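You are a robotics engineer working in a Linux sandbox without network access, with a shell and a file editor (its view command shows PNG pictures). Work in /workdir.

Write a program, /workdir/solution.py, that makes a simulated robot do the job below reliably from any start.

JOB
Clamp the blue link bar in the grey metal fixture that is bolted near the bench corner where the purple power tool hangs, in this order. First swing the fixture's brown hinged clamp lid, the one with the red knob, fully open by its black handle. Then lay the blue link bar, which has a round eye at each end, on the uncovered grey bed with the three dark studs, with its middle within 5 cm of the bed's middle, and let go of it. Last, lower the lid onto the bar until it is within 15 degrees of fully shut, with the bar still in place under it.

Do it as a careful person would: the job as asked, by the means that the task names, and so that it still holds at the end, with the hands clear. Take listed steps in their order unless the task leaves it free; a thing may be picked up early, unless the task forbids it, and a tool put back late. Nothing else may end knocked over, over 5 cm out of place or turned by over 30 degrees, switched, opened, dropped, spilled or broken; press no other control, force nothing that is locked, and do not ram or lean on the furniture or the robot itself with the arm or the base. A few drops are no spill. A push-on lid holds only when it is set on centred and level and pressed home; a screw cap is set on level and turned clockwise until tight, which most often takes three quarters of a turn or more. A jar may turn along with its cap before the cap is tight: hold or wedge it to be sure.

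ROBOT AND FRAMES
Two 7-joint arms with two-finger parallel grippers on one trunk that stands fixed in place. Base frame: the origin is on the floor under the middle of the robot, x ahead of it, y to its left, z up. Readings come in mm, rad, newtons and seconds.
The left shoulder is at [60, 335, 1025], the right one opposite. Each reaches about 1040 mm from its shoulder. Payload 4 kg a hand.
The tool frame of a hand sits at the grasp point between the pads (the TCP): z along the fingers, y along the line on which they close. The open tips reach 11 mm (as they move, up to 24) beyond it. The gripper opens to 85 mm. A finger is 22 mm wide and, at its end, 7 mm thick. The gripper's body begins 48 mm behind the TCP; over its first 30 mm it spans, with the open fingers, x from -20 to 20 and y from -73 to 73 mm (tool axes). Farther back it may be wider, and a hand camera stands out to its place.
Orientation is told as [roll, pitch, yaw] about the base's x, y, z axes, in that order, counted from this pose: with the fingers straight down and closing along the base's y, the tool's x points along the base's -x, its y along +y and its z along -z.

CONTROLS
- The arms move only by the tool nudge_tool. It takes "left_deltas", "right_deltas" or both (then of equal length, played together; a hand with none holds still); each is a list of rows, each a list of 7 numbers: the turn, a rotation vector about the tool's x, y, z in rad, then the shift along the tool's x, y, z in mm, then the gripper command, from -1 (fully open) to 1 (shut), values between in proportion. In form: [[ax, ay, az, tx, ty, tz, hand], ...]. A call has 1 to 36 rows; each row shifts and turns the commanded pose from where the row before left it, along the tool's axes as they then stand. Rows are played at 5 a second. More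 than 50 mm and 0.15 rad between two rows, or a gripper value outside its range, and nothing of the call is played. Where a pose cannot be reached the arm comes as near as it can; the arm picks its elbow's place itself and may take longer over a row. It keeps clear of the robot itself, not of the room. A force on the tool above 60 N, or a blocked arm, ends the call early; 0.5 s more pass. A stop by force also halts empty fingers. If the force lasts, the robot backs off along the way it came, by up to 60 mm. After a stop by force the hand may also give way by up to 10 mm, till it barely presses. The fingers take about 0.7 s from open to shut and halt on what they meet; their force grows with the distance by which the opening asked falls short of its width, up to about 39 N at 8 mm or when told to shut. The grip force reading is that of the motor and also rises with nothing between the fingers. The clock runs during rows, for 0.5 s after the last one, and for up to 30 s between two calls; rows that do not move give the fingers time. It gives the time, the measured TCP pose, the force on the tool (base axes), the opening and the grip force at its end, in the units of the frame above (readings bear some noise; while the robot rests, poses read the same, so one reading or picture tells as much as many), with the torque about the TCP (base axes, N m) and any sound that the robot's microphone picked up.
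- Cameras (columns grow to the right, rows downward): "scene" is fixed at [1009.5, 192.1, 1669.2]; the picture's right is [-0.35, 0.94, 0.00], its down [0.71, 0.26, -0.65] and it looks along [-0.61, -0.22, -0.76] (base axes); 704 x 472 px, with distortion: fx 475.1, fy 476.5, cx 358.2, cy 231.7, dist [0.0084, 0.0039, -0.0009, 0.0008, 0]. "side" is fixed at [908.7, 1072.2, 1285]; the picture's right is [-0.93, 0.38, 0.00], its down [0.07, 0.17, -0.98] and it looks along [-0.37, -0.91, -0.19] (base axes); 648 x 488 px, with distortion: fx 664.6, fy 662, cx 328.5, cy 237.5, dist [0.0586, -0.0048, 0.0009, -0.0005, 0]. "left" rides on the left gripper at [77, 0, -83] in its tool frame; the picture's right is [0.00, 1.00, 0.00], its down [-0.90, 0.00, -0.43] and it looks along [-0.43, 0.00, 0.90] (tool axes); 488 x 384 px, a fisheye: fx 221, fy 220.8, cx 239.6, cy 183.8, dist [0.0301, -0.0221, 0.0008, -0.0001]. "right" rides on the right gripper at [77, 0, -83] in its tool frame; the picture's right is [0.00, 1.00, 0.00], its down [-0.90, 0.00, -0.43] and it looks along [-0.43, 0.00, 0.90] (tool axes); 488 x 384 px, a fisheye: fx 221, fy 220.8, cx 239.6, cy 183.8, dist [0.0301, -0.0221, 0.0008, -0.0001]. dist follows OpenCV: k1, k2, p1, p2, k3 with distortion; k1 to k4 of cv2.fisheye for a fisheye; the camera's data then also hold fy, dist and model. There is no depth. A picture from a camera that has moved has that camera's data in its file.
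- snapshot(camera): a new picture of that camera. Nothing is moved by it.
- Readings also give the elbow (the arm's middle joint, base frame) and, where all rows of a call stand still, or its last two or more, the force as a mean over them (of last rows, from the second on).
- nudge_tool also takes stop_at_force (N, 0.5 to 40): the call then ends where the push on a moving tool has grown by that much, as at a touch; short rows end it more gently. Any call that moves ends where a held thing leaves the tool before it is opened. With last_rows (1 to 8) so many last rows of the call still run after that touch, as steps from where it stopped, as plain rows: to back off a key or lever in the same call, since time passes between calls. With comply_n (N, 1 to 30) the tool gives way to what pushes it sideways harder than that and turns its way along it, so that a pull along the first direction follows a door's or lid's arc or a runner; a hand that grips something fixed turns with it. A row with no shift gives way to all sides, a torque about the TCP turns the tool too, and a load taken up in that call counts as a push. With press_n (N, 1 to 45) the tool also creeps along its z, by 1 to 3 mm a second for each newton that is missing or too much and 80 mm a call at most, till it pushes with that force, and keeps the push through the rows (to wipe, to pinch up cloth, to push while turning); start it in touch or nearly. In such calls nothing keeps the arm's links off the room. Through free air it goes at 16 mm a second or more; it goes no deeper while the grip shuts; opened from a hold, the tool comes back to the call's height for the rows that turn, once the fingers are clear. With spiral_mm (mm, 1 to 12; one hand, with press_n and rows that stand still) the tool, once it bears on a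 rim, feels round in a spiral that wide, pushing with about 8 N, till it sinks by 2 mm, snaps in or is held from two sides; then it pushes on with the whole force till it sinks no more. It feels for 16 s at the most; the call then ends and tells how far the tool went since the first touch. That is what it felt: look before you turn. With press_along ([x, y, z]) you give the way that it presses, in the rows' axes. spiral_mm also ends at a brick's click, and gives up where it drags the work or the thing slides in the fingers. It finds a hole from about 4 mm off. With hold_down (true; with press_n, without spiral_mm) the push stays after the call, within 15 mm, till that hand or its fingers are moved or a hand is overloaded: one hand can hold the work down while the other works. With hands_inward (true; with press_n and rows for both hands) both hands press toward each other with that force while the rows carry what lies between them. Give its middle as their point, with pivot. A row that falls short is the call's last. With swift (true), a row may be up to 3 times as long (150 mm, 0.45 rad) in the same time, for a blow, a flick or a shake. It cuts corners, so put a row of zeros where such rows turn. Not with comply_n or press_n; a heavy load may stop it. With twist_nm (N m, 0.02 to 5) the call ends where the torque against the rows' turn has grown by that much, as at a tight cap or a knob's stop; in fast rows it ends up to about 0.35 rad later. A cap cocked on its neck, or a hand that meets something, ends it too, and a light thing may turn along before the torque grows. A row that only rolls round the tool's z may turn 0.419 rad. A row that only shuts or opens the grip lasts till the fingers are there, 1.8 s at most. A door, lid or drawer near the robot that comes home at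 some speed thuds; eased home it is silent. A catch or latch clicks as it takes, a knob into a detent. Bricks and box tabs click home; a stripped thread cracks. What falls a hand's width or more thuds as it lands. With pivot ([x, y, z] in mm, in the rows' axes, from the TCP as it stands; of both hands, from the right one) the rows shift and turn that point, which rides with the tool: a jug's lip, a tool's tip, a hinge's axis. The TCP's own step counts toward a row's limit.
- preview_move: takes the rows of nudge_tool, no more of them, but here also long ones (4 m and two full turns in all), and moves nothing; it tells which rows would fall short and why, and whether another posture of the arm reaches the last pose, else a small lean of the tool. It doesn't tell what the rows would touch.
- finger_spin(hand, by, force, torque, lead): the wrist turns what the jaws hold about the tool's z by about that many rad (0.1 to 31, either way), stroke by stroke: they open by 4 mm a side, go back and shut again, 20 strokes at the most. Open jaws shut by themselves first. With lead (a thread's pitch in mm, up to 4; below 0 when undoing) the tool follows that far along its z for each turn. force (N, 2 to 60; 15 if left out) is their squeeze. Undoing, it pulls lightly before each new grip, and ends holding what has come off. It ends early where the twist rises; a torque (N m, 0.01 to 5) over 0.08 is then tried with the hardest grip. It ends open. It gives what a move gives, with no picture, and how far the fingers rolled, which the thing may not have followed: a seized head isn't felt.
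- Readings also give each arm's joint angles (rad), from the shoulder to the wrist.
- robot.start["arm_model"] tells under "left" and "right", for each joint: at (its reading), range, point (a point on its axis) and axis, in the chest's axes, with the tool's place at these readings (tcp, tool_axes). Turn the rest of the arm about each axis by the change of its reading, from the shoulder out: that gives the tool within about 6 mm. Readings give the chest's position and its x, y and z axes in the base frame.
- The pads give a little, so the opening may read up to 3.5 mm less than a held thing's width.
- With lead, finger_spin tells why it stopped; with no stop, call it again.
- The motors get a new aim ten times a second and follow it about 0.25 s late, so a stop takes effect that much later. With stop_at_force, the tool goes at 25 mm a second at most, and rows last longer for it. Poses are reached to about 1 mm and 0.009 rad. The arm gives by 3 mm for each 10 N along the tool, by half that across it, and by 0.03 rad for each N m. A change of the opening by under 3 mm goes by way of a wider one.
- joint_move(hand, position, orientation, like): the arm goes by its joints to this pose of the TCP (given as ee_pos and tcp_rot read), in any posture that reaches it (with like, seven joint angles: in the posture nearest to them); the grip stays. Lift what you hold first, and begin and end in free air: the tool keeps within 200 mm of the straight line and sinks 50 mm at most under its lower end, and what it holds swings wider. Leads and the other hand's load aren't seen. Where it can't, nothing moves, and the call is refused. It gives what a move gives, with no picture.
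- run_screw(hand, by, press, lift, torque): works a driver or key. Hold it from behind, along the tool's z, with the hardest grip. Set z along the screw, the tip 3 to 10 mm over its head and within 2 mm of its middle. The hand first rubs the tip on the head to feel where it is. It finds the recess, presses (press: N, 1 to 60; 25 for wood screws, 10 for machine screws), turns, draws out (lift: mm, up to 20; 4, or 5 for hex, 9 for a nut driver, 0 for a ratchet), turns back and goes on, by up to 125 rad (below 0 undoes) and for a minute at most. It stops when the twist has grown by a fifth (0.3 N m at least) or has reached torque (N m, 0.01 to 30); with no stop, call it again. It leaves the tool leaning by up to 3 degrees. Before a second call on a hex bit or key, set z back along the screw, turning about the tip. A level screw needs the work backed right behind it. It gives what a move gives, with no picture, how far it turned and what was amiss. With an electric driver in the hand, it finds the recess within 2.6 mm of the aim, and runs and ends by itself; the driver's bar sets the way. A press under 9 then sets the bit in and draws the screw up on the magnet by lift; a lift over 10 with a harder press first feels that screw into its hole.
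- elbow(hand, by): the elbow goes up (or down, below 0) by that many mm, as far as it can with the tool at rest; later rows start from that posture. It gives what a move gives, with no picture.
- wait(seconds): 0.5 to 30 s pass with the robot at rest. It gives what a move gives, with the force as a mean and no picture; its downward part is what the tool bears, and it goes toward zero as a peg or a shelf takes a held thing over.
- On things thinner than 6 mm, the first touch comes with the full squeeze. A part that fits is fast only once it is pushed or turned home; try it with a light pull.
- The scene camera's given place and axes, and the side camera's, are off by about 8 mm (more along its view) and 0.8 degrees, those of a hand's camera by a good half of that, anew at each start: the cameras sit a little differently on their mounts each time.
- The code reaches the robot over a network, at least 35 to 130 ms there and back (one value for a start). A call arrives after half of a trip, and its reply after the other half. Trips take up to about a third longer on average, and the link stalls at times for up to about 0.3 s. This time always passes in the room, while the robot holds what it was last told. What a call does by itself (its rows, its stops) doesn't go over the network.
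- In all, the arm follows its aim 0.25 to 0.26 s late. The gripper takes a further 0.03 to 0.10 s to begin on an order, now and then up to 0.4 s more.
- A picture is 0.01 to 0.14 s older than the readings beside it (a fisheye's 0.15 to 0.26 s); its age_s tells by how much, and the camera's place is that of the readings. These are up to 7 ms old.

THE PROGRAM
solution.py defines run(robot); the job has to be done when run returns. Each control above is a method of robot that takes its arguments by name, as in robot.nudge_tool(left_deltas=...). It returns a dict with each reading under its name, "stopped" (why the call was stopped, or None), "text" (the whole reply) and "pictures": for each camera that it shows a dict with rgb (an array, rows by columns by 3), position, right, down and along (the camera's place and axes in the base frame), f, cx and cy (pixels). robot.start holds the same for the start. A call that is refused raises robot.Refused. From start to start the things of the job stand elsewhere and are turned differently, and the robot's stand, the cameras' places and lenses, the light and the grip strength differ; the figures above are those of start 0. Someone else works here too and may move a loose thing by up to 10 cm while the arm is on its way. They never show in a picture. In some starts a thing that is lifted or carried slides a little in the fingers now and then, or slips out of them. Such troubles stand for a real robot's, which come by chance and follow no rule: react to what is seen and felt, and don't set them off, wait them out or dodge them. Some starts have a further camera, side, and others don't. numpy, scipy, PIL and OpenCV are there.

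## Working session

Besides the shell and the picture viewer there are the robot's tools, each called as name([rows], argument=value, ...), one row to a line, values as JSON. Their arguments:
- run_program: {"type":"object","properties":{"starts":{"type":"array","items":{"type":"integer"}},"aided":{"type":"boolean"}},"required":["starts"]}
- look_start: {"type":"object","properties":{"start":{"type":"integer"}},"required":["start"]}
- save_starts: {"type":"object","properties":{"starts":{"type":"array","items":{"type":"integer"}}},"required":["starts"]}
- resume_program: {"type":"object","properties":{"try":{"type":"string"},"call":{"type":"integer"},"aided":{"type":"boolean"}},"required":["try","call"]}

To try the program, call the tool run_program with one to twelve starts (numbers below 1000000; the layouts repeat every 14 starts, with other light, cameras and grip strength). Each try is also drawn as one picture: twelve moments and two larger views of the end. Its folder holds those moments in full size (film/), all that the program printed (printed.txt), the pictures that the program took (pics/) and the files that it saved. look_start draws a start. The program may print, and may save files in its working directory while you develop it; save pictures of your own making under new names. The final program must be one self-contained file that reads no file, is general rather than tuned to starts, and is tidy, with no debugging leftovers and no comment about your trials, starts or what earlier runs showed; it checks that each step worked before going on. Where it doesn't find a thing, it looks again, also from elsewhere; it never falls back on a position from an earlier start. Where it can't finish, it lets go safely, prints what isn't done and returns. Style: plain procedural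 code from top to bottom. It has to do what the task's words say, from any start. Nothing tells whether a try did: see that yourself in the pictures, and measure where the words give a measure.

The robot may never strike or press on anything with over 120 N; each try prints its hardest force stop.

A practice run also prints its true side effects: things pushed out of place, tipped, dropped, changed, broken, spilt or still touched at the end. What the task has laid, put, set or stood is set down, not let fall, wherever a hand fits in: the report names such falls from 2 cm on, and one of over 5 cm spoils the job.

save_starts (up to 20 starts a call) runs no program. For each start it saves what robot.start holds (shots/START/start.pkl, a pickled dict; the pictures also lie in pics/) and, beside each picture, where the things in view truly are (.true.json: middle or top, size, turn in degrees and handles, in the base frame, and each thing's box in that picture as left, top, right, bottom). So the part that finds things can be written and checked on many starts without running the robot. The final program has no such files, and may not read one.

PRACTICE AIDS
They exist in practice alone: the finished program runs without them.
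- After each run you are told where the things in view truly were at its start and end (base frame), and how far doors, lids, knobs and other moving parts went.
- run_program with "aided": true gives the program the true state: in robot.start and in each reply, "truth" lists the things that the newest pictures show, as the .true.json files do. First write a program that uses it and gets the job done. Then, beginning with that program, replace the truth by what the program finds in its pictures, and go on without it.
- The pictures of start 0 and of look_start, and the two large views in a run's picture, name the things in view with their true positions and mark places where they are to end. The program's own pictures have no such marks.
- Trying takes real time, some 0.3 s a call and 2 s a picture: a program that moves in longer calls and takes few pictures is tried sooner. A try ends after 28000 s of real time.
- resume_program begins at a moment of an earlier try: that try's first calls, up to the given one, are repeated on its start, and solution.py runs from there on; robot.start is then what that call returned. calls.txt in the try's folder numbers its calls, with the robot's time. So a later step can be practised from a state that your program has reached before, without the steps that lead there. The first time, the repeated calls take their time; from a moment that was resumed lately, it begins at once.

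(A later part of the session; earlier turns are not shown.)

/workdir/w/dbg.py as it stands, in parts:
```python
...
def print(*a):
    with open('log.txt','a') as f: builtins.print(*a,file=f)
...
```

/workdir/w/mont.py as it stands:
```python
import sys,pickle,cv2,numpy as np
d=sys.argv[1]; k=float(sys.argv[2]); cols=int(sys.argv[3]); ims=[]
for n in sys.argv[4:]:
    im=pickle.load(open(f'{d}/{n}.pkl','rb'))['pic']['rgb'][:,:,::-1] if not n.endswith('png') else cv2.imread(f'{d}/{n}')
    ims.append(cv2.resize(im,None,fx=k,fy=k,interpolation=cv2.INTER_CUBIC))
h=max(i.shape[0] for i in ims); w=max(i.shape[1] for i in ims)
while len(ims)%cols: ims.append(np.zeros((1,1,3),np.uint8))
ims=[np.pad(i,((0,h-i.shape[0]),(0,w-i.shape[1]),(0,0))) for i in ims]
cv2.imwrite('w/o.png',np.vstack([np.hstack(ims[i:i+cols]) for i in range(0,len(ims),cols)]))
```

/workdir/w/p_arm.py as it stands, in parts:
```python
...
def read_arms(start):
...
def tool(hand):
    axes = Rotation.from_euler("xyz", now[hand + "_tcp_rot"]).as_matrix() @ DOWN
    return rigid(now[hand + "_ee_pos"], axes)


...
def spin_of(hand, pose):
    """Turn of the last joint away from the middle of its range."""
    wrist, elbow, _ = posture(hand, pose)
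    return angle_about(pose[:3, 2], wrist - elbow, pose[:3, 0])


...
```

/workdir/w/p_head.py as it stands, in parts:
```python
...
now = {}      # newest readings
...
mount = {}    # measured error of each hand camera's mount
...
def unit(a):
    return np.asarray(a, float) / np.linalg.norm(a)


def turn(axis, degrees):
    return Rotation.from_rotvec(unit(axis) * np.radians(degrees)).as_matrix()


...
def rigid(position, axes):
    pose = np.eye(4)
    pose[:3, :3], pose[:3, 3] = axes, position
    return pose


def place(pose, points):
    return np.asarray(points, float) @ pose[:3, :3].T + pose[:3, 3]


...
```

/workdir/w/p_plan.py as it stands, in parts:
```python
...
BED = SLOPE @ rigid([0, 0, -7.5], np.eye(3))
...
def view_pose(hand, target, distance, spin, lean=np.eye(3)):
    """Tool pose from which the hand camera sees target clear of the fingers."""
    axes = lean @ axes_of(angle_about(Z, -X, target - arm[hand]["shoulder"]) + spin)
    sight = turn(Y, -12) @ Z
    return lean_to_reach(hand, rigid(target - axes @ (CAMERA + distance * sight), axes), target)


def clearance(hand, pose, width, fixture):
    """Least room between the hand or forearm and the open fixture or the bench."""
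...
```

```bash
cd /workdir; for s in 1 5 7 10 11; do echo == $s; grep -E "^(BAR|GRASP|touch|AT|NO)" runs/006_start$s/log.txt | cut -c1-100 | uniq | tr '\n' ';' | sed 's/\.0//g; s/BAR //g'; echo; grep "^LID" runs/006_start$s/log.txt | tail -4; done; python3 w/mont.py runs/006_start12 1 3 a0 a1 a2 b0 b1 b2 c18 c19 c20
```

```text
== 1
c [853, 229, 907] -151 0 [ 83. 408. -35.];GRASP 10 0 25 0 0 42;c [853, 229, 907] -151 0 [ 83. 408. -35.];touch True -2.3598826522847958;c [853, 229, 907] -151 0 [ 83. 408. -35.];d [853, 229, 907] -151 0 [ 83. 408. -35.];d [853, 230, 938] -151 0 [ 82. 409.  -4.];d [711, 170, 936] 135 1 [ 24. 266.  -6.];touch True 040117347715181495;c [711, 170, 907] 135 0 [ 24. 266. -35.];GRASP 10 0 0 0 0 42;c [711, 170, 907] 135 0 [ 24. 266. -35.];touch True -2.1211369306173538;c [711, 170, 907] 135 0 [ 24. 266. -35.];d [711, 170, 907] 135 0 [ 24. 266. -35.];d [710, 170, 948] 135 0 [ 23. 265.   6.];d [739, 179, 1004] 45 20 [ 37. 292.  62.];d [607, 13, 1001] 44 20 [62. 81. 59.];d [637, -15, 1005] 45 20 [103.  83.  63.];touch True;AT [118.40857844  82.52883041   1.83014009];d [643, -21, 983] 45 20 [111.  83.  41.];e [641, -18, 982] 45 21 [107.  83.  40.];
LID 13.0 13.4 rad 0.7 tan 4.1 v -0.9 True
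LID 3.8 4.2 rad 0.1 tan 4.9 v 0.6 True
LID 2.2 2.9 rad -0.8 tan 1.1 v 0.6 False
LID 1.6 2.9 rad 3.9 tan 1.7 v 1.6 False
== 5
c [731, 81, 907] 137 0 [ 52. 267. -35.];GRASP 10 0 5 0 0 41;c [731, 81, 907] 137 0 [ 52. 267. -35.];touch True -2.2941503755034773;c [731, 81, 907] 137 0 [ 52. 267. -35.];d [732, 81, 907] 137 0 [ 52. 267. -35.];d [732, 81, 946] 137 0 [ 52. 267.   4.];d [738, 106, 1004] 45 20 [ 39. 289.  62.];d [607, -56, 999] 45 20 [61. 82. 57.];d [635, -85, 1004] 45 20 [101.  81.  62.];touch True;AT [117.43963176  82.49341709   1.70480515];d [642, -91, 982] 45 20 [110.  82.  40.];e [640, -90, 982] 45 21 [108.  81.  40.];
LID 12.3 12.9 rad 1.1 tan 3.7 v 1.1 True
LID 3.2 3.8 rad -2.4 tan 3.1 v -2.3 True
LID 2.0 2.9 rad 0.8 tan 0.9 v -1.0 False
LID 1.5 2.9 rad 0.8 tan 1.0 v -0.1 False
== 7
c [924, 280, 907] -56 0 [ 47. 544. -35.];GRASP 10 180 -45 0 10 33;c [924, 280, 907] -56 0 [ 47. 544. -35.];touch True -2.397103203855636;c [924, 280, 907] -56 0 [ 47. 544. -35.];d [923, 279, 907] -47 0 [ 47. 542. -35.];d [922, 279, 936] -47 0 [ 47. 542.  -6.];d [709, 98, 937] -47 0 [ 24. 263.  -5.];touch True 09697676327755289;c [711, 98, 907] -47 0 [ 25. 264. -35.];GRASP 10 180 -5 0 0 38;c [711, 98, 907] -47 0 [ 25. 264. -35.];touch True -2.2941503755034773;c [711, 98, 907] -47 0 [ 25. 264. -35.];d [711, 99, 908] -47 0 [ 25. 265. -34.];d [711, 98, 947] -47 0 [ 25. 264.   5.];d [739, 107, 1006] 45 20 [ 39. 291.  64.];d [607, -57, 1001] 45 20 [62. 81. 59.];d [634, -85, 1002] 45 20 [100.  81.  60.];touch True;AT [117.40631776  81.81746471   0.68454159];d [642, -91, 982] 45 20 [110.  82.  40.];e [640, -90, 981] 46 21 [108.  81.  39.];
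LID 12.7 13.1 rad -0.6 tan 6.1 v -2.5 True
LID 3.8 4.2 rad 4.6 tan 2.9 v 1.6 True
LID 2.3 2.9 rad -0.3 tan 0.9 v 2.9 False
LID 1.8 2.9 rad 1.7 tan 0.3 v 2.9 False
== 10
c [814, 235, 907] 63 0 [ 51. 385. -35.];GRASP -10 180 -15 0 -30 40;c [814, 235, 907] 63 0 [ 51. 385. -35.];touch True -2.7723286686929214;c [814, 235, 907] 63 0 [ 51. 385. -35.];d [817, 232, 907] 34 0 [ 55. 385. -35.];d [817, 232, 946] 34 1 [ 55. 385.   4.];d [737, 176, 1003] 46 20 [ 38. 288.  61.];d [607, 14, 999] 46 20 [61. 82. 57.];d [635, -17, 1004] 46 20 [103.  80.  62.];touch True;AT [120.2587521   80.97105117   3.3324577 ];d [642, -24, 984] 46 20 [112.  80.  42.];e [638, -21, 981] 48 21 [107.  79.  39.];
LID 12.6 13.0 rad 1.9 tan 5.1 v 0.3 True
LID 6.0 6.8 rad 0.9 tan 9.4 v -1.3 True
LID 5.6 6.8 rad -1.4 tan 2.4 v 1.1 False
LID 4.9 6.8 rad -0.0 tan -0.2 v 1.1 False
== 11
c [618, 133, 907] -137 0 [-15. 224. -35.];GRASP 10 0 0 0 0 33;c [618, 133, 907] -137 0 [-15. 224. -35.];touch True -2.3211369306172855;c [618, 133, 907] -137 0 [-15. 224. -35.];d [618, 132, 907] -137 0 [-14. 223. -35.];d [617, 132, 947] -137 0 [-15. 223.   5.];d [703, 143, 1002] 46 20 [ 38. 291.  60.];d [572, -20, 1001] 45 20 [61. 83. 59.];d [600, -51, 1003] 45 20 [103.  81.  61.];touch True;AT [117.5017883   81.27156672   1.36659722];d [606, -56, 982] 45 20 [110.  82.  40.];e [604, -55, 981] 46 21 [108.  81.  39.];
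LID 12.6 13.3 rad 2.9 tan 4.7 v 0.6 True
LID 3.3 4.1 rad 0.8 tan 2.4 v 1.2 True
LID 1.7 2.9 rad 2.2 tan 2.7 v -0.6 False
LID 1.2 2.9 rad 3.2 tan 2.2 v 0.3 False
```

View /workdir/w/o.png

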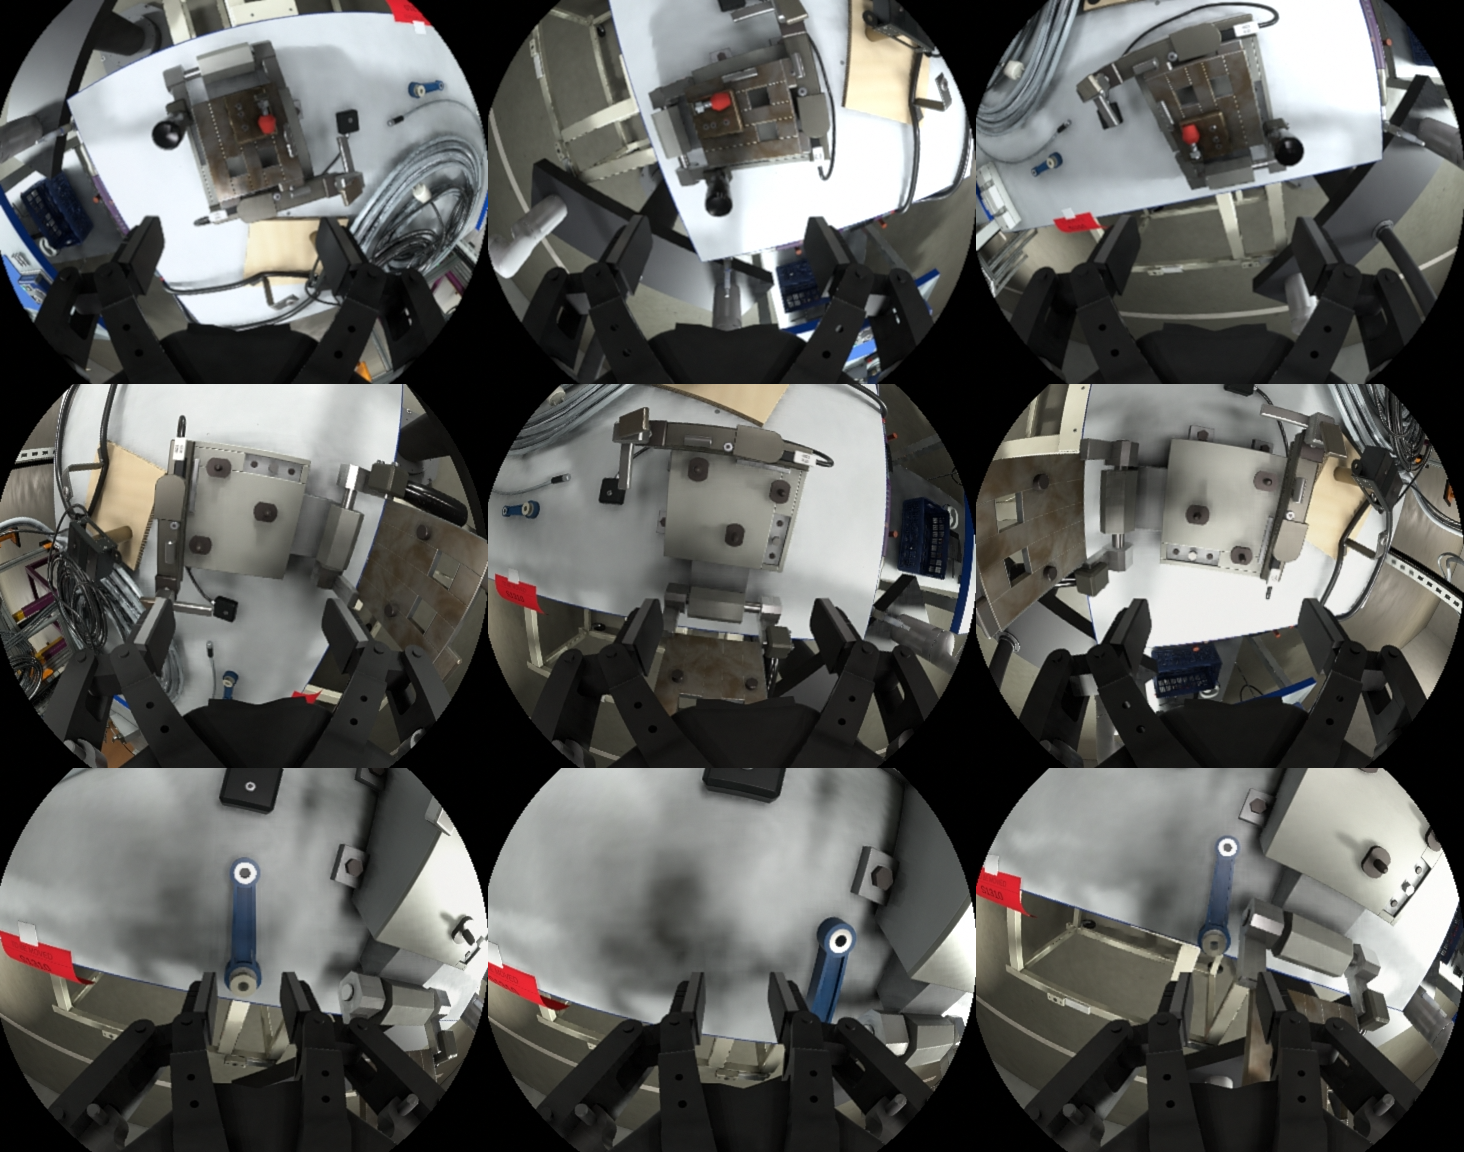

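```bash
cd /workdir; cat > w/m2.py <<'E'
import sys,pickle,cv2,numpy as np
sys.path.insert(0,'w')
runs=['004_start0','005_start3','006_start1','006_start5','006_start7','006_start10','006_start11','006_start12']
ims=[]
for r in runs:
    for n in sys.argv[1:]:
        im=pickle.load(open(f'runs/{r}/{n}.pkl','rb'))['pic']['rgb'][:,:,::-1]
        ims.append(cv2.resize(im[10:250,120:370],None,fx=1.5,fy=1.5,interpolation=cv2.INTER_CUBIC))
cols=4
cv2.imwrite('w/o.png',np.vstack([np.hstack(ims[i:i+cols]) for i in range(0,len(ims),cols)]))
E
python3 w/m2.py a1 b1; python3 - <<'E'
import pickle
d=pickle.load(open('/workdir/runs/006_start12/a1.pkl','rb'))
print({k:v for k,v in d['pic'].items() if k!='rgb'}); print(d['truth'])
s=pickle.load(open('/workdir/shots/3/start.pkl','rb')); print(s.keys(), s['pictures'].keys())
E
```

```text
{'position': array([ 612.2,  -25.7, 1258.4]), 'right': array([ 0.4932, -0.8699, -0.0013]), 'down': array([-0.8028, -0.4559,  0.3842]), 'along': array([-0.3348, -0.1884, -0.9233]), 'f': 221.0, 'cx': 239.6, 'cy': 183.8, 'fy': 220.8, 'dist': array([ 0.0301, -0.0221,  0.0008, -0.0001]), 'model': 'fisheye', 'age_s': 0.216}
[{'name': 'near fixture clamp', 'centre': [554.0, -39.0, 988.0], 'handles': [[510.0, -70.0, 1030.0]], 'moves': 'turns', 'axis': [-0.71, -0.71, 0.0], 'pivot': [470.0, -36.0, 942.0], 'now': -0.0, 'shut_open': [0.0, 95.0]}, {'name': 'link arm', 'centre': [883.0, 236.0, 907.0], 'size': [119.0, 32.0, 14.0], 'yaw': -132.0, 'tilt': 0, 'foot_top_z': [900.0, 914.0]}, {'name': 'near fixture', 'centre': [606.0, -50.0, 970.0], 'size': [252.0, 188.0, 140.0], 'yaw': -45.0, 'tilt': 0, 'foot_top_z': [900.0, 1040.0]}, {'name': 'near fixture swing stop', 'centre': [712.0, -23.0, 1043.0], 'handles': [[706.0, -34.0, 1066.0]], 'moves': 'turns', 'axis': [-0.25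, 0.25, 0.94], 'pivot': [711.0, -39.0, 1030.0], 'now': -90.0, 'shut_open': [-90.0, 0.0]}, {'name': 'sensor lead', 'centre': [694.0, -128.0, 931.0], 'corners': [[777.0, -7.0, 904.0], [767.0, 27.0, 907.0], [583.0, -180.0, 1013.0], [621.0, -198.0, 960.0]], 'top_z': 1018.0}, {'name': 'black sensor bracket', 'centre': [843.0, -171.0, 1003.0], 'size': [140.0, 105.0, 43.0], 'yaw': -45.0, 'tilt': 0, 'foot_top_z': [981.0, 1024.0]}, {'name': 'purple nutrunner bit', 'centre': [280.0, -209.0, 889.0], 'moves': 'turns', 'axis': [0.0, 0.0, 1.0], 'pivot': [280.0, -209.0, 826.0], 'now': 0.0, 'shut_open': [0.0, 360.0]}, {'name': 'plywood jig', 'centre': [835.0, -244.0, 961.0], 'size': [262.0, 270.0, 122.0], 'yaw': -45.0, 'tilt': 0, 'foot_top_z': [900.0, 1022.0]}, {'name': 'round sensor connector', 'centre': [848.0, 118.0, 907.0], 'size': [19.0, 42.0, 14.0], 'yaw': -45.0, 'tilt': 1, 'foot_top_z': [899.0, 914.0]}]
dict_keys(['stopped', 'text', 'time', 'left_ee_pos', 'left_tcp_rot', 'left_contact_force', 'left_moment', 'left_width', 'left_gripper_force', 'left_joint angles', 'left_elbow', 'right_ee_pos', 'right_tcp_rot', 'right_contact_force', 'right_moment', 'right_width', 'right_gripper_force', 'right_joint angles', 'right_elbow', 'chest position', 'chest axes', 'pictures', 'arm_model']) dict_keys(['scene', 'right', 'left', 'side'])
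```

View /workdir/w/o.png

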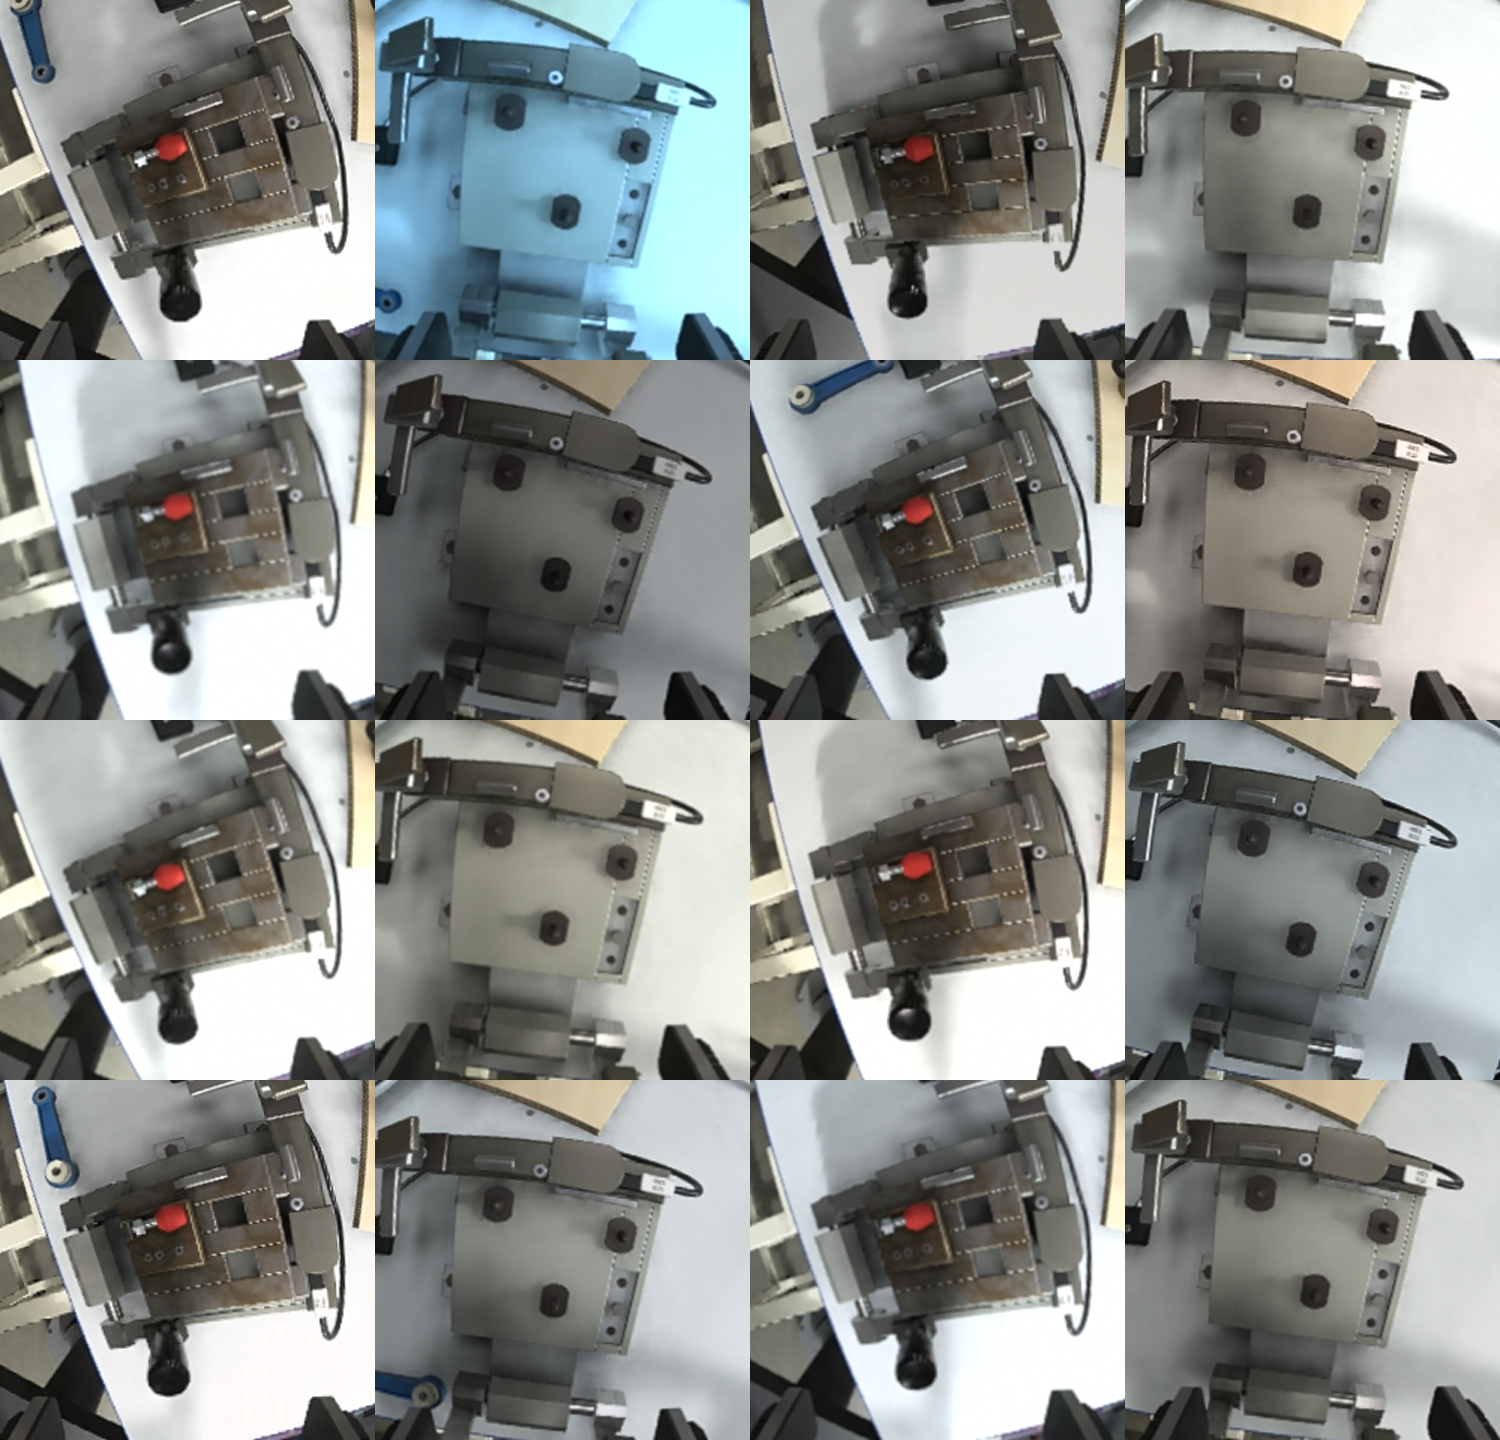

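```bash
cd /workdir; ls runs/006_start10 runs/006_start5 | tr '\n' ' '; python3 - <<'E'
import sys,pickle,cv2,numpy as np,glob
ims=[]
for r in ['006_start10','006_start5']:
    names=['g0','g1']+[sorted(glob.glob(f'runs/{r}/e*.pkl'))[k][-7:-4] for k in (0,2)]+[sorted(glob.glob(f'runs/{r}/d*.pkl'))[k][-7:-4] for k in (1,2,-2,-1)]
    for n in names:
        im=pickle.load(open(f'runs/{r}/{n}.pkl','rb'))['pic']['rgb'][:,:,::-1]
        ims.append(cv2.resize(im[30:270,120:370],None,fx=1.5,fy=1.5,interpolation=cv2.INTER_CUBIC))
cols=4
cv2.imwrite('w/o.png',np.vstack([np.hstack(ims[i:i+cols]) for i in range(0,len(ims),cols)]))
E
```

```text
runs/006_start10: a0.pkl a1.pkl a2.pkl a3.pkl b0.pkl b1.pkl b2.pkl c01.pkl c02.pkl c03.pkl c04.pkl calls.txt d05.pkl d06.pkl d07.pkl d08.pkl d09.pkl d10.pkl e11.pkl e12.pkl e13.pkl f0.pkl film film.png g0.pkl g1.pkl log.txt pics printed.txt s0.pkl s1.pkl s2.pkl s3.pkl solution.py  runs/006_start5: a0.pkl a1.pkl a2.pkl a3.pkl b0.pkl b1.pkl b2.pkl c01.pkl c02.pkl c03.pkl c04.pkl calls.txt d05.pkl d06.pkl d07.pkl d08.pkl d09.pkl d10.pkl e11.pkl e12.pkl e13.pkl f0.pkl film film.png g0.pkl g1.pkl log.txt pics printed.txt s0.pkl s1.pkl s2.pkl s3.pkl solution.py 
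```

View /workdir/w/o.png

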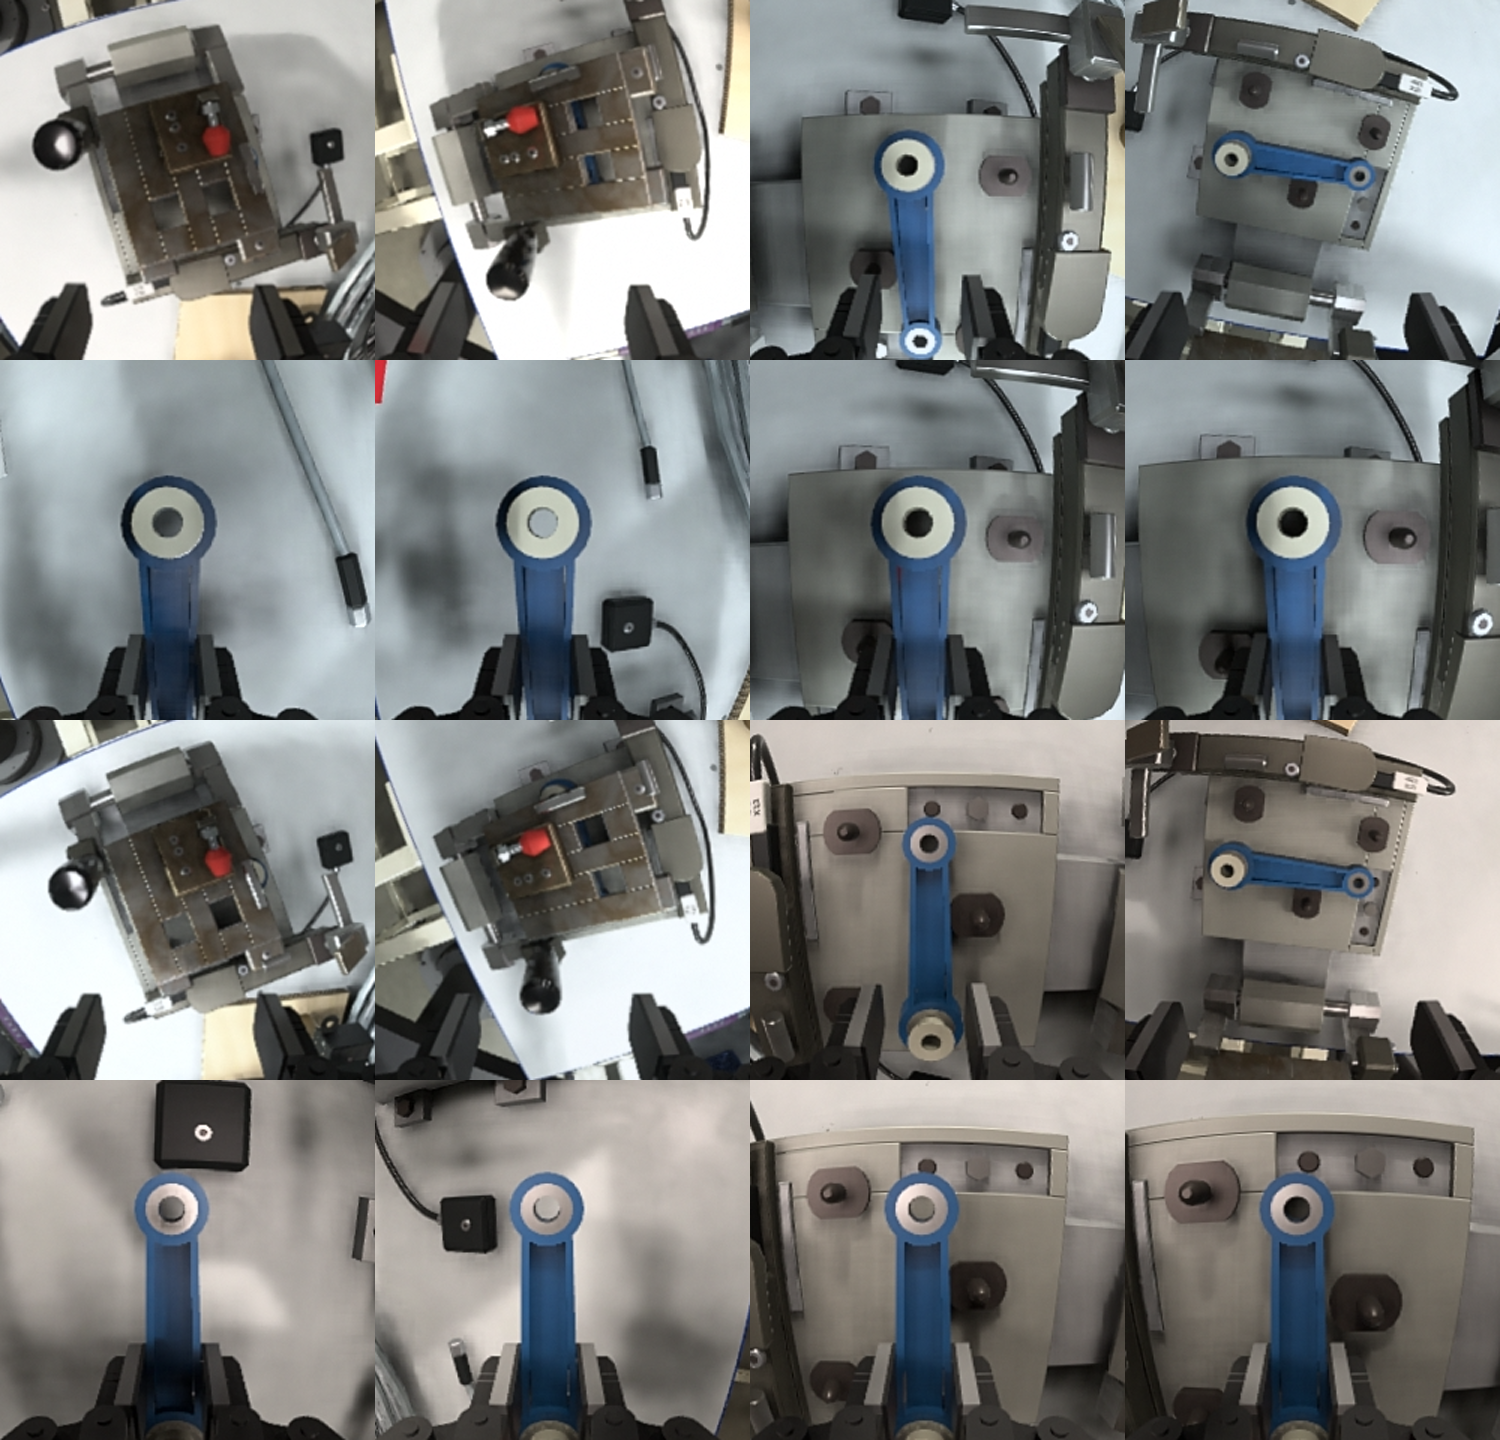

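```bash
cd /workdir; cat > w/p_see.py <<'E'

# ---------------------------------------------------------------- pictures

def prepared(picture, camera):
    """The picture with its camera's pose and white-balanced layers: red, brown, blue and dark."""
    rgb = cv2.GaussianBlur(picture["rgb"].astype(np.float32), (0, 0), 0.6)
    usable = rgb[(rgb.min(axis=2) > 25) & (rgb.max(axis=2) < 245)]
    gain = np.median(usable.mean(axis=1, keepdims=True) / usable, axis=0) if len(usable) else np.ones(3)
    red, green, blue = np.log(np.minimum(rgb * gain, 245 * gain.min()) + 10).astype(np.float32).transpose(2, 0, 1)
    axes = np.column_stack([picture["right"], picture["down"], picture["along"]])
    return dict(picture, camera=camera,
                pose=rigid(picture["position"], axes) @ mount.get(camera, np.eye(4)),
                red=np.clip((red - np.maximum(green, blue) - 0.4) / 0.4, 0, 1),
                brown=np.clip((red - blue) / 0.3, 0, 1),
                blue=np.clip((blue - red - 0.18) / 0.35, 0, 1),
                dark=-(red + green + blue) / 3)


def take(robot, camera):
    return prepared(robot.snapshot(camera=camera)["pictures"][camera], camera)


def project(picture, points):
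    x, y, z = np.moveaxis(place(np.linalg.inv(picture["pose"]), points), -1, 0)
    k = picture["dist"]
    if picture["model"] == "fisheye":
        radius = np.hypot(x, y) + 1e-9
        angle = np.arctan2(radius, z)
        scale = angle * np.polyval([*k[::-1], 1], angle ** 2) / radius
        x, y = x * scale, y * scale
    else:
        x, y = x / np.maximum(z, 1), y / np.maximum(z, 1)
        square = x * x + y * y
        scale = np.polyval([k[4], k[1], k[0], 1], square)
        x, y = (x * scale + 2 * k[2] * x * y + k[3] * (square + 2 * x * x),
                y * scale + 2 * k[3] * x * y + k[2] * (square + 2 * y * y))
    return np.stack([picture["f"] * x + picture["cx"], picture["fy"] * y + picture["cy"]], axis=-1)


def sight(picture, pixel):
    """Direction from the camera through a pixel."""
    lens = np.array([[picture["f"], 0, picture["cx"]], [0, picture["fy"], picture["cy"]], [0, 0, 1.0]])
    undistort = cv2.fisheye.undistortPoints if picture["model"] == "fisheye" else cv2.undistortPoints
    x, y = undistort(np.array([[pixel]], float), lens, np.array(picture["dist"], float)).ravel()
    return picture["pose"][:3, :3] @ unit([x, y, 1])


def crossing(rays):
    """The point nearest to all rays, each (origin, direction), and its largest distance from them."""
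    across = [(np.eye(3) - np.outer(way, way), origin) for origin, way in rays]
    point = np.linalg.lstsq(sum(m for m, _ in across), sum(m @ origin for m, origin in across), rcond=None)[0]
    return point, max(np.linalg.norm(m @ (point - origin)) for m, origin in across)


def sample(picture, layer, points):
    column, row = np.moveaxis(project(picture, points), -1, 0)
    return map_coordinates(picture[layer], [row, column], order=1, mode="nearest")


def square_grid(half, mm):
    steps = np.arange(-int(half / mm), int(half / mm) + 1) * mm
    return np.stack([*np.meshgrid(steps, steps), np.zeros((len(steps),) * 2)], axis=-1)


def best_match(image, inside, outside):
    """Contrast and (row, column) of the place where image is highest inside a shape and lowest outside it."""
    kernel = (inside / inside.sum() - outside / outside.sum()).astype(np.float32)
    _, contrast, _, (column, row) = cv2.minMaxLoc(cv2.matchTemplate(image, kernel, cv2.TM_CCORR))
    return contrast, (row + len(kernel) // 2, column + len(kernel) // 2)


def find_spot(picture, layer, near, radius, within):
    """Contrast of the best round spot around the point near, and a point on the sight line through it."""
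    ahead = unit(near - picture["pose"][:3, 3])
    right = unit(np.cross(picture["pose"][:3, 1], ahead))
    grid = place(rigid(near, np.column_stack([right, np.cross(ahead, right), ahead])),
                 square_grid(within + 1.35 * radius, 0.5))
    ring = np.linalg.norm(square_grid(1.35 * radius, 0.5), axis=-1) / radius
    contrast, cell = best_match(sample(picture, layer, grid), (ring > 0.4) & (ring < 1), (ring > 1) & (ring < 1.35))
    return contrast, grid[cell]
E
cat > w/ld.py <<'E'
import pickle,glob,os,time
exec(open('/workdir/w/p_head.py').read()); exec(open('/workdir/w/p_arm.py').read()); exec(open('/workdir/w/p_plan.py').read()); exec(open('/workdir/w/p_see.py').read())
if os.path.exists('/workdir/w/p_find.py'): exec(open('/workdir/w/p_find.py').read())
RUNS=['004_start0','005_start0','005_start3','006_start1','006_start5','006_start7','006_start10','006_start11','006_start12']
def LD(r,n):
    d=pickle.load(open(f'/workdir/runs/{r}/{n}.pkl','rb'))
    cam='right' if n[0] in 'afg' else 'scene' if n[0]=='s' else 'left'
    p=prepared(d['pic'],cam); p['truth']=d['truth']; p['tool']=d['tool']; p['now']=d['now']; return p
def th(t,name): return next((o for o in t or [] if o['name']==name),None)
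def FF(r): return rigid(th(pickle.load(open(f'/workdir/runs/{r}/a1.pkl','rb'))['truth'],'near fixture clamp')['pivot'],turn(Z,-45))
np.set_printoptions(precision=2,suppress=True,linewidth=170)
E
cat > w/t4.py <<'E'
exec(open('/workdir/w/ld.py').read())
M0={'knob':np.array([80.6,103.7,70]),'handle':np.array([51.6,3.5,115])}
for k,(e,v) in zip('ABC',[(90,70),(149.5,28),(159,121.5)]): M0[k]=place(BED,[e,v,4])
names=list(M0); obs=[]
for ri,r in enumerate(RUNS):
    F=FF(r); out=[]
    for n in ['a0','a1','a2','a3','b0','b1','b2']+[os.path.basename(x)[:3] for x in sorted(glob.glob(f'runs/{r}/e*.pkl'))]:
        p=LD(r,n)
        for k in (('knob','handle') if n[0]=='a' else 'ABC' if n[0]=='b' else 'BC'):
            P=place(F,M0[k])
            c,q=find_spot(p,'red' if k=='knob' else 'dark',P,{'knob':11,'handle':14.5}.get(k,12.5),12)
            out.append(f'{n}{k[0]}:{c:.2f}')
            if c>0.2: obs.append((ri*2+(n[0]!='a'),names.index(k),F,p['pose'],unit(place(np.linalg.inv(p['pose']),q)),n))
    print(r,' '.join(out))
def small(e): return rigid(e[:3],Rotation.from_rotvec(np.radians(e[3:])).as_matrix())
def res(x,full=False):
    M=x[:15].reshape(5,3); E=x[15:].reshape(-1,6); out=[]
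    S=[small(e) for e in E]
    for m,k,F,pose,d,n in obs:
        c=place(np.linalg.inv(pose@S[m]),place(F,M[k])); out.append((c-d*(c@d))[:2]/0.7)
    if full: return np.array(out)*0.7
    return np.concatenate([np.ravel(out),(E/[2.5,2.5,3.5,.3,.3,.3]).ravel()*0.5])
s=least_squares(res,np.r_[np.ravel(list(M0.values())),np.zeros(12*len(RUNS))],loss='soft_l1')
M=s.x[:15].reshape(5,3); print(M); print(place(np.linalg.inv(BED),M[2:])); print(s.x[15:].reshape(-1,12))
R=res(s.x,True)
for k in range(5): print(names[k],np.percentile([np.linalg.norm(r) for r,o in zip(R,obs) if o[1]==k],[50,90,100]))
pickle.dump({r:{'right':small(e[:6]),'left':small(e[6:])} for r,e in zip(RUNS,s.x[15:].reshape(-1,12))},open('w/mounts.pkl','wb'))
E
time python3 w/t4.py
```

```text
Traceback (most recent call last):
  File "/workdir/w/t4.py", line 8, in <module>
    p=LD(r,n)
  File "<string>", line 6, in LD
FileNotFoundError: [Errno 2] No such file or directory: '/workdir/runs/004_start0/e0..pkl'

real	0m1.585s
user	0m1.364s
sys	0m0.163s
```

```bash
cd /workdir; ls runs/004_start0 | tr '\n' ' '; sed -i 's/os.path.basename(x)\[:3\]/os.path.basename(x)[:-4]/' w/t4.py; time python3 w/t4.py
```

```text
a0.pkl a1.pkl a2.pkl a3.pkl b0.pkl b1.pkl b2.pkl c0.pkl c1.pkl c2.pkl calls.txt d0.pkl d1.pkl d2.pkl d3.pkl d4.pkl e0.pkl e1.pkl e2.pkl f0.pkl f1.pkl film film.png g0.pkl g1.pkl pics printed.txt s0.pkl s1.pkl s2.pkl s3.pkl solution.py 004_start0 a0k:0.78 a0h:1.25 a1k:0.80 a1h:1.23 a2k:0.79 a2h:1.26 a3k:0.00 a3h:1.18 b0A:0.69 b0B:0.48 b0C:0.55 b1A:0.70 b1B:0.57 b1C:0.50 b2A:0.61 b2B:0.55 b2C:0.29 e0B:0.18 e0C:0.47 e1B:0.64 e1C:0.40 e2B:0.66 e2C:0.41
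005_start0 a0k:0.80 a0h:1.21 a1k:0.80 a1h:1.25 a2k:0.79 a2h:1.32 a3k:0.00 a3h:1.16 b0A:0.69 b0B:0.46 b0C:0.54 b1A:0.69 b1B:0.55 b1C:0.49 b2A:0.62 b2B:0.55 b2C:0.29 e11B:0.24 e11C:0.44 e12B:0.64 e12C:0.39 e13B:0.55 e13C:0.47
005_start3 a0k:0.81 a0h:1.50 a1k:0.81 a1h:1.19 a2k:0.76 a2h:1.22 a3k:0.08 a3h:0.86 b0A:0.67 b0B:0.44 b0C:0.54 b1A:0.69 b1B:0.55 b1C:0.51 b2A:0.62 b2B:0.56 b2C:0.28 e11B:0.30 e11C:0.25 e12B:0.58 e12C:0.28 e13B:0.55 e13C:0.49
006_start1 a0k:0.81 a0h:1.01 a1k:0.80 a1h:1.17 a2k:0.82 a2h:1.27 a3k:0.00 a3h:0.55 b0A:0.71 b0B:0.49 b0C:0.57 b1A:0.73 b1B:0.58 b1C:0.51 b2A:0.59 b2B:0.57 b2C:0.28 e19B:0.44 e19C:0.42 e20B:0.47 e20C:0.56 e21B:0.58 e21C:0.47
006_start5 a0k:0.80 a0h:1.14 a1k:0.82 a1h:1.17 a2k:0.81 a2h:1.24 a3k:0.00 a3h:0.75 b0A:0.69 b0B:0.46 b0C:0.56 b1A:0.70 b1B:0.57 b1C:0.51 b2A:0.62 b2B:0.57 b2C:0.30 e11B:0.37 e11C:0.33 e12B:0.41 e12C:0.52 e13B:0.55 e13C:0.50
006_start7 a0k:0.79 a0h:1.10 a1k:0.80 a1h:1.08 a2k:0.81 a2h:1.11 a3k:0.00 a3h:0.85 b0A:0.67 b0B:0.45 b0C:0.54 b1A:0.68 b1B:0.55 b1C:0.51 b2A:0.62 b2B:0.56 b2C:0.29 e19B:0.34 e19C:0.33 e20B:0.59 e20C:0.31 e21B:0.54 e21C:0.47
006_start10 a0k:0.80 a0h:1.15 a1k:0.80 a1h:1.18 a2k:0.77 a2h:1.41 a3k:0.00 a3h:0.87 b0A:0.69 b0B:0.47 b0C:0.57 b1A:0.71 b1B:0.59 b1C:0.51 b2A:0.61 b2B:0.58 b2C:0.29 e11B:0.49 e11C:0.28 e12B:0.55 e12C:0.29 e13B:0.55 e13C:0.48
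006_start11 a0k:0.81 a0h:1.23 a1k:0.80 a1h:1.26 a2k:0.78 a2h:1.41 a3k:0.00 a3h:0.97 b0A:0.67 b0B:0.46 b0C:0.54 b1A:0.71 b1B:0.58 b1C:0.53 b2A:0.62 b2B:0.59 b2C:0.30 e11B:0.43 e11C:0.36 e12B:0.45 e12C:0.55 e13B:0.56 e13C:0.49
006_start12 a0k:0.80 a0h:1.17 a1k:0.80 a1h:1.20 a2k:0.79 a2h:1.42 a3k:0.00 a3h:0.77 b0A:0.70 b0B:0.48 b0C:0.53 b1A:0.70 b1B:0.58 b1C:0.50 b2A:0.61 b2B:0.56 b2C:0.29
[[ 80.48  98.47  76.14]
 [ 53.1    4.38 118.07]
 [ 87.48  68.1   29.15]
 [141.93  27.99  47.45]
 [150.41 118.75  49.06]]
[[ 92.18  68.1    4.97]
 [149.6   27.99   3.55]
 [158.12 118.75   2.16]]
[[ -1.34   0.6    2.17  -0.06  -0.2   -0.16  -3.33   2.68  -0.    -0.78   0.1   -0.99]
 [ -2.14   0.53   2.77  -0.11   0.05  -0.23  -1.94   4.22   2.67  -0.24  -0.19  -1.3 ]
 [  2.64   1.09  -3.13   0.05   0.18  -0.19   3.23   1.46  -6.12  -0.65  -0.    -0.5 ]
 [ -3.31  -0.36  -6.29  -1.05  -0.01  -0.37  -0.17   2.85  -0.96   0.01   0.1   -0.33]
 [  1.44   1.33  -4.    -0.08  -0.3   -0.11   2.98   3.61   3.45  -0.35   0.1   -0.58]
 [  0.02   0.64 -10.28  -0.06  -0.64  -0.25   0.99   7.33  -1.11  -0.09   0.73  -0.14]
 [  2.89  -0.57   5.3   -0.     0.31  -0.7    2.93   1.54  -4.77   0.35   0.51  -0.24]
 [ -0.59   2.12   8.97  -0.41   0.01  -0.41   2.73  -1.89  -2.81  -0.     0.27  -0.23]
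 [  1.49   3.49   2.31  -0.79  -0.65  -0.31  -4.76   4.95  -0.19  -0.03   0.04  -0.3 ]]
knob [0.79 1.81 3.39]
handle [0.67 1.83 3.38]
A [1.05 1.79 2.5 ]
B [ 1.05  2.01 15.55]
C [1.4  3.53 3.98]
real	0m17.282s
user	0m18.752s
sys	0m0.168s
```

```bash
cd /workdir; cat > w/t5.py <<'E'
exec(open('/workdir/w/ld.py').read())
s=pickle.load(open('shots/12/start.pkl','rb')); now.update(s); read_arms(s)
F=FF('006_start12')
def small(e): return rigid(e[:3],Rotation.from_rotvec(np.radians(e[3:])).as_matrix())
CAM=np.linalg.inv(tool('left'))@prepared(s['pictures']['left'],'left')['pose']
def design(hand,target,marks,views):
    poses=[]
    for d,spin,a,b in views:
        t=view_pose(hand,place(F,target),d,spin,turn(F[:3,0],a)@turn(F[:3,1],b)); poses.append(t@CAM)
        print('  ',(d,spin,a,b),'cam',place(np.linalg.inv(F),(t@CAM)[:3,3]).round(),'tcp',place(np.linalg.inv(F),t[:3,3]).round(),'spin',round(spin_of(hand,t)),'clear',round(clearance(hand,t,85,F)) if hand=='left' else '')
    def f(x):
        G=F@rigid(x[:3],turn(Z,x[3])); out=[]
        for p in poses:
            c=place(np.linalg.inv(p@small(x[4:])),place(G,marks)); out.append((c[:,:2]/np.linalg.norm(c,axis=1)[:,None]*260/0.8).ravel())
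        return np.r_[np.concatenate(out),x[4:]/[2.5,2.5,5,.4,.4,.4]]
    J=np.array([(f(e*1e-4)-f(e*0))/1e-4 for e in np.eye(10)]).T
    print(np.sqrt(np.diag(np.linalg.inv(J.T@J))))
R=np.array([[80.5,98.5,76],[53,4.4,118]]); S=place(BED,[[92,68,4],[149.6,28,4],[158,118.7,4]])
design('right',[80,70,60],R,[(260,90,0,0),(260,0,0,0),(260,-90,0,0)])
design('right',[70,60,90],R,[(240,90,0,0),(240,0,-20,10),(240,-90,-5,20),(200,-90,-5,-20)])
design('right',[70,60,90],R,[(240,90,0,0),(220,90,-25,0),(220,0,0,25),(220,-90,0,-20)])
design('right',[70,60,90],R,[(240,-90,0,0),(220,-90,-10,-25),(220,0,-25,0),(220,90,-10,25)])
design('left',place(BED,[125,72,0]),S,[(250,-90,0,-20),(250,0,0,-20),(250,90,0,-20)])
design('left',place(BED,[125,72,0]),S,[(230,90,20,-10),(230,90,-25,-10),(190,0,0,-15),(230,-90,20,-10),(230,-90,-25,-10)])
design('left',place(BED,[125,72,0]),S,[(230,90,15,-15),(180,0,15,-15),(180,0,-25,-15),(230,-90,-25,-15)])
design('left',place(BED,[125,72,0]),S,[(230,-90,15,-15),(180,0,15,-15),(180,0,-25,-15),(230,90,-25,-15)])
E
python3 w/t5.py
```

```text
   (260, 90, 0, 0) cam [ 22.  63. 313.] tcp [ 98.  49. 231.] spin -92 clear 
   (260, 0, 0, 0) cam [ 90. 110. 316.] tcp [ 72.  39. 230.] spin 0 clear 
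   (260, -90, 0, 0) cam [127.  35. 313.] tcp [ 54.  62. 231.] spin 92 clear 
[0.65 0.82 4.27 0.54 1.33 1.86 3.84 0.33 0.33 0.39]
   (240, 90, 0, 0) cam [ 16.  51. 323.] tcp [ 93.  39. 241.] spin -93 clear 
   (240, 0, -20, 10) cam [ 98.  91. 326.] tcp [ 73.  23. 240.] spin -2 clear 
   (240, -90, -5, 20) cam [181.  10. 296.] tcp [ 86.  39. 242.] spin 83 clear 
   (200, -90, -5, -20) cam [ 40.  62. 287.] tcp [ -1.  75. 183.] spin 100 clear 
[0.57 0.69 1.08 0.51 1.23 1.11 1.57 0.31 0.31 0.39]
   (240, 90, 0, 0) cam [ 16.  51. 323.] tcp [ 93.  39. 241.] spin -93 clear 
   (220, 90, -25, 0) cam [  1.  67. 298.] tcp [ 84.  48. 225.] spin -89 clear 
   (220, 0, 0, 25) cam [164.  77. 288.] tcp [114.  12. 209.] spin -13 clear 
   (220, -90, 0, -20) cam [ 39.  49. 307.] tcp [ -4.  68. 204.] spin 102 clear 
[0.57 0.68 1.03 0.51 1.25 1.16 1.46 0.31 0.32 0.39]
   (240, -90, 0, 0) cam [113.  26. 323.] tcp [ 40.  53. 241.] spin 93 clear 
   (220, -90, -10, -25) cam [ 13.  59. 302.] tcp [-17.  73. 194.] spin 103 clear 
   (220, 0, -25, 0) cam [ 59. 108. 304.] tcp [ 47.  32. 221.] spin 4 clear 
   (220, 90, -10, 25) cam [101.  34. 306.] tcp [143.  33. 201.] spin -103 clear 
[0.55 0.66 1.11 0.5  1.22 1.15 1.56 0.31 0.32 0.39]
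   (250, -90, 0, -20) cam [ 44.  20. 268.] tcp [ 61.  97. 186.] spin 96 clear 62
   (250, 0, 0, -20) cam [ 85.  80. 283.] tcp [ 42.  68. 179.] spin 3 clear 87
   (250, 90, 0, -20) cam [ 29. 124. 262.] tcp [ 68.  47. 189.] spin -90 clear 69
[1.69 1.2  4.19 0.54 1.43 1.93 3.97 0.35 0.33 0.4 ]
   (230, 90, 20, -10) cam [ 74.  42. 258.] tcp [100.  -3. 158.] spin -102 clear 61
   (230, 90, -25, -10) cam [ 63. 206. 213.] tcp [ 91. 104. 174.] spin -84 clear 64
   (190, 0, 0, -15) cam [110.  78. 225.] tcp [ 58.  67. 125.] spin 2 clear 54
   (230, -90, 20, -10) cam [ 88. -49. 228.] tcp [ 91.  52. 176.] spin 84 clear 81
   (230, -90, -25, -10) cam [ 73. 121. 255.] tcp [ 83. 156. 148.] spin 101 clear 21
[0.62 0.99 0.56 0.46 1.11 1.09 0.95 0.28 0.3  0.38]
   (230, 90, 15, -15) cam [ 55.  62. 256.] tcp [ 87.   8. 162.] spin -101 clear 72
   (180, 0, 15, -15) cam [111.  31. 210.] tcp [ 58.  46. 111.] spin -11 clear 59
   (180, 0, -25, -15) cam [111. 153. 196.] tcp [ 58. 100. 110.] spin 17 clear 32
   (230, -90, -25, -15) cam [ 69. 121. 254.] tcp [ 79. 156. 147.] spin 102 clear 22
[0.64 1.02 0.62 0.46 1.01 1.05 0.91 0.28 0.28 0.39]
   (230, -90, 15, -15) cam [ 69. -31. 235.] tcp [ 79.  65. 175.] spin 85 clear 75
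   (180, 0, 15, -15) cam [111.  31. 210.] tcp [ 58.  46. 111.] spin -11 clear 59
   (180, 0, -25, -15) cam [111. 153. 196.] tcp [ 58. 100. 110.] spin 17 clear 32
   (230, 90, -25, -15) cam [ 55. 206. 210.] tcp [ 87. 104. 173.] spin -83 clear 64
[0.66 1.   0.64 0.46 1.06 0.99 0.91 0.28 0.29 0.38]
```

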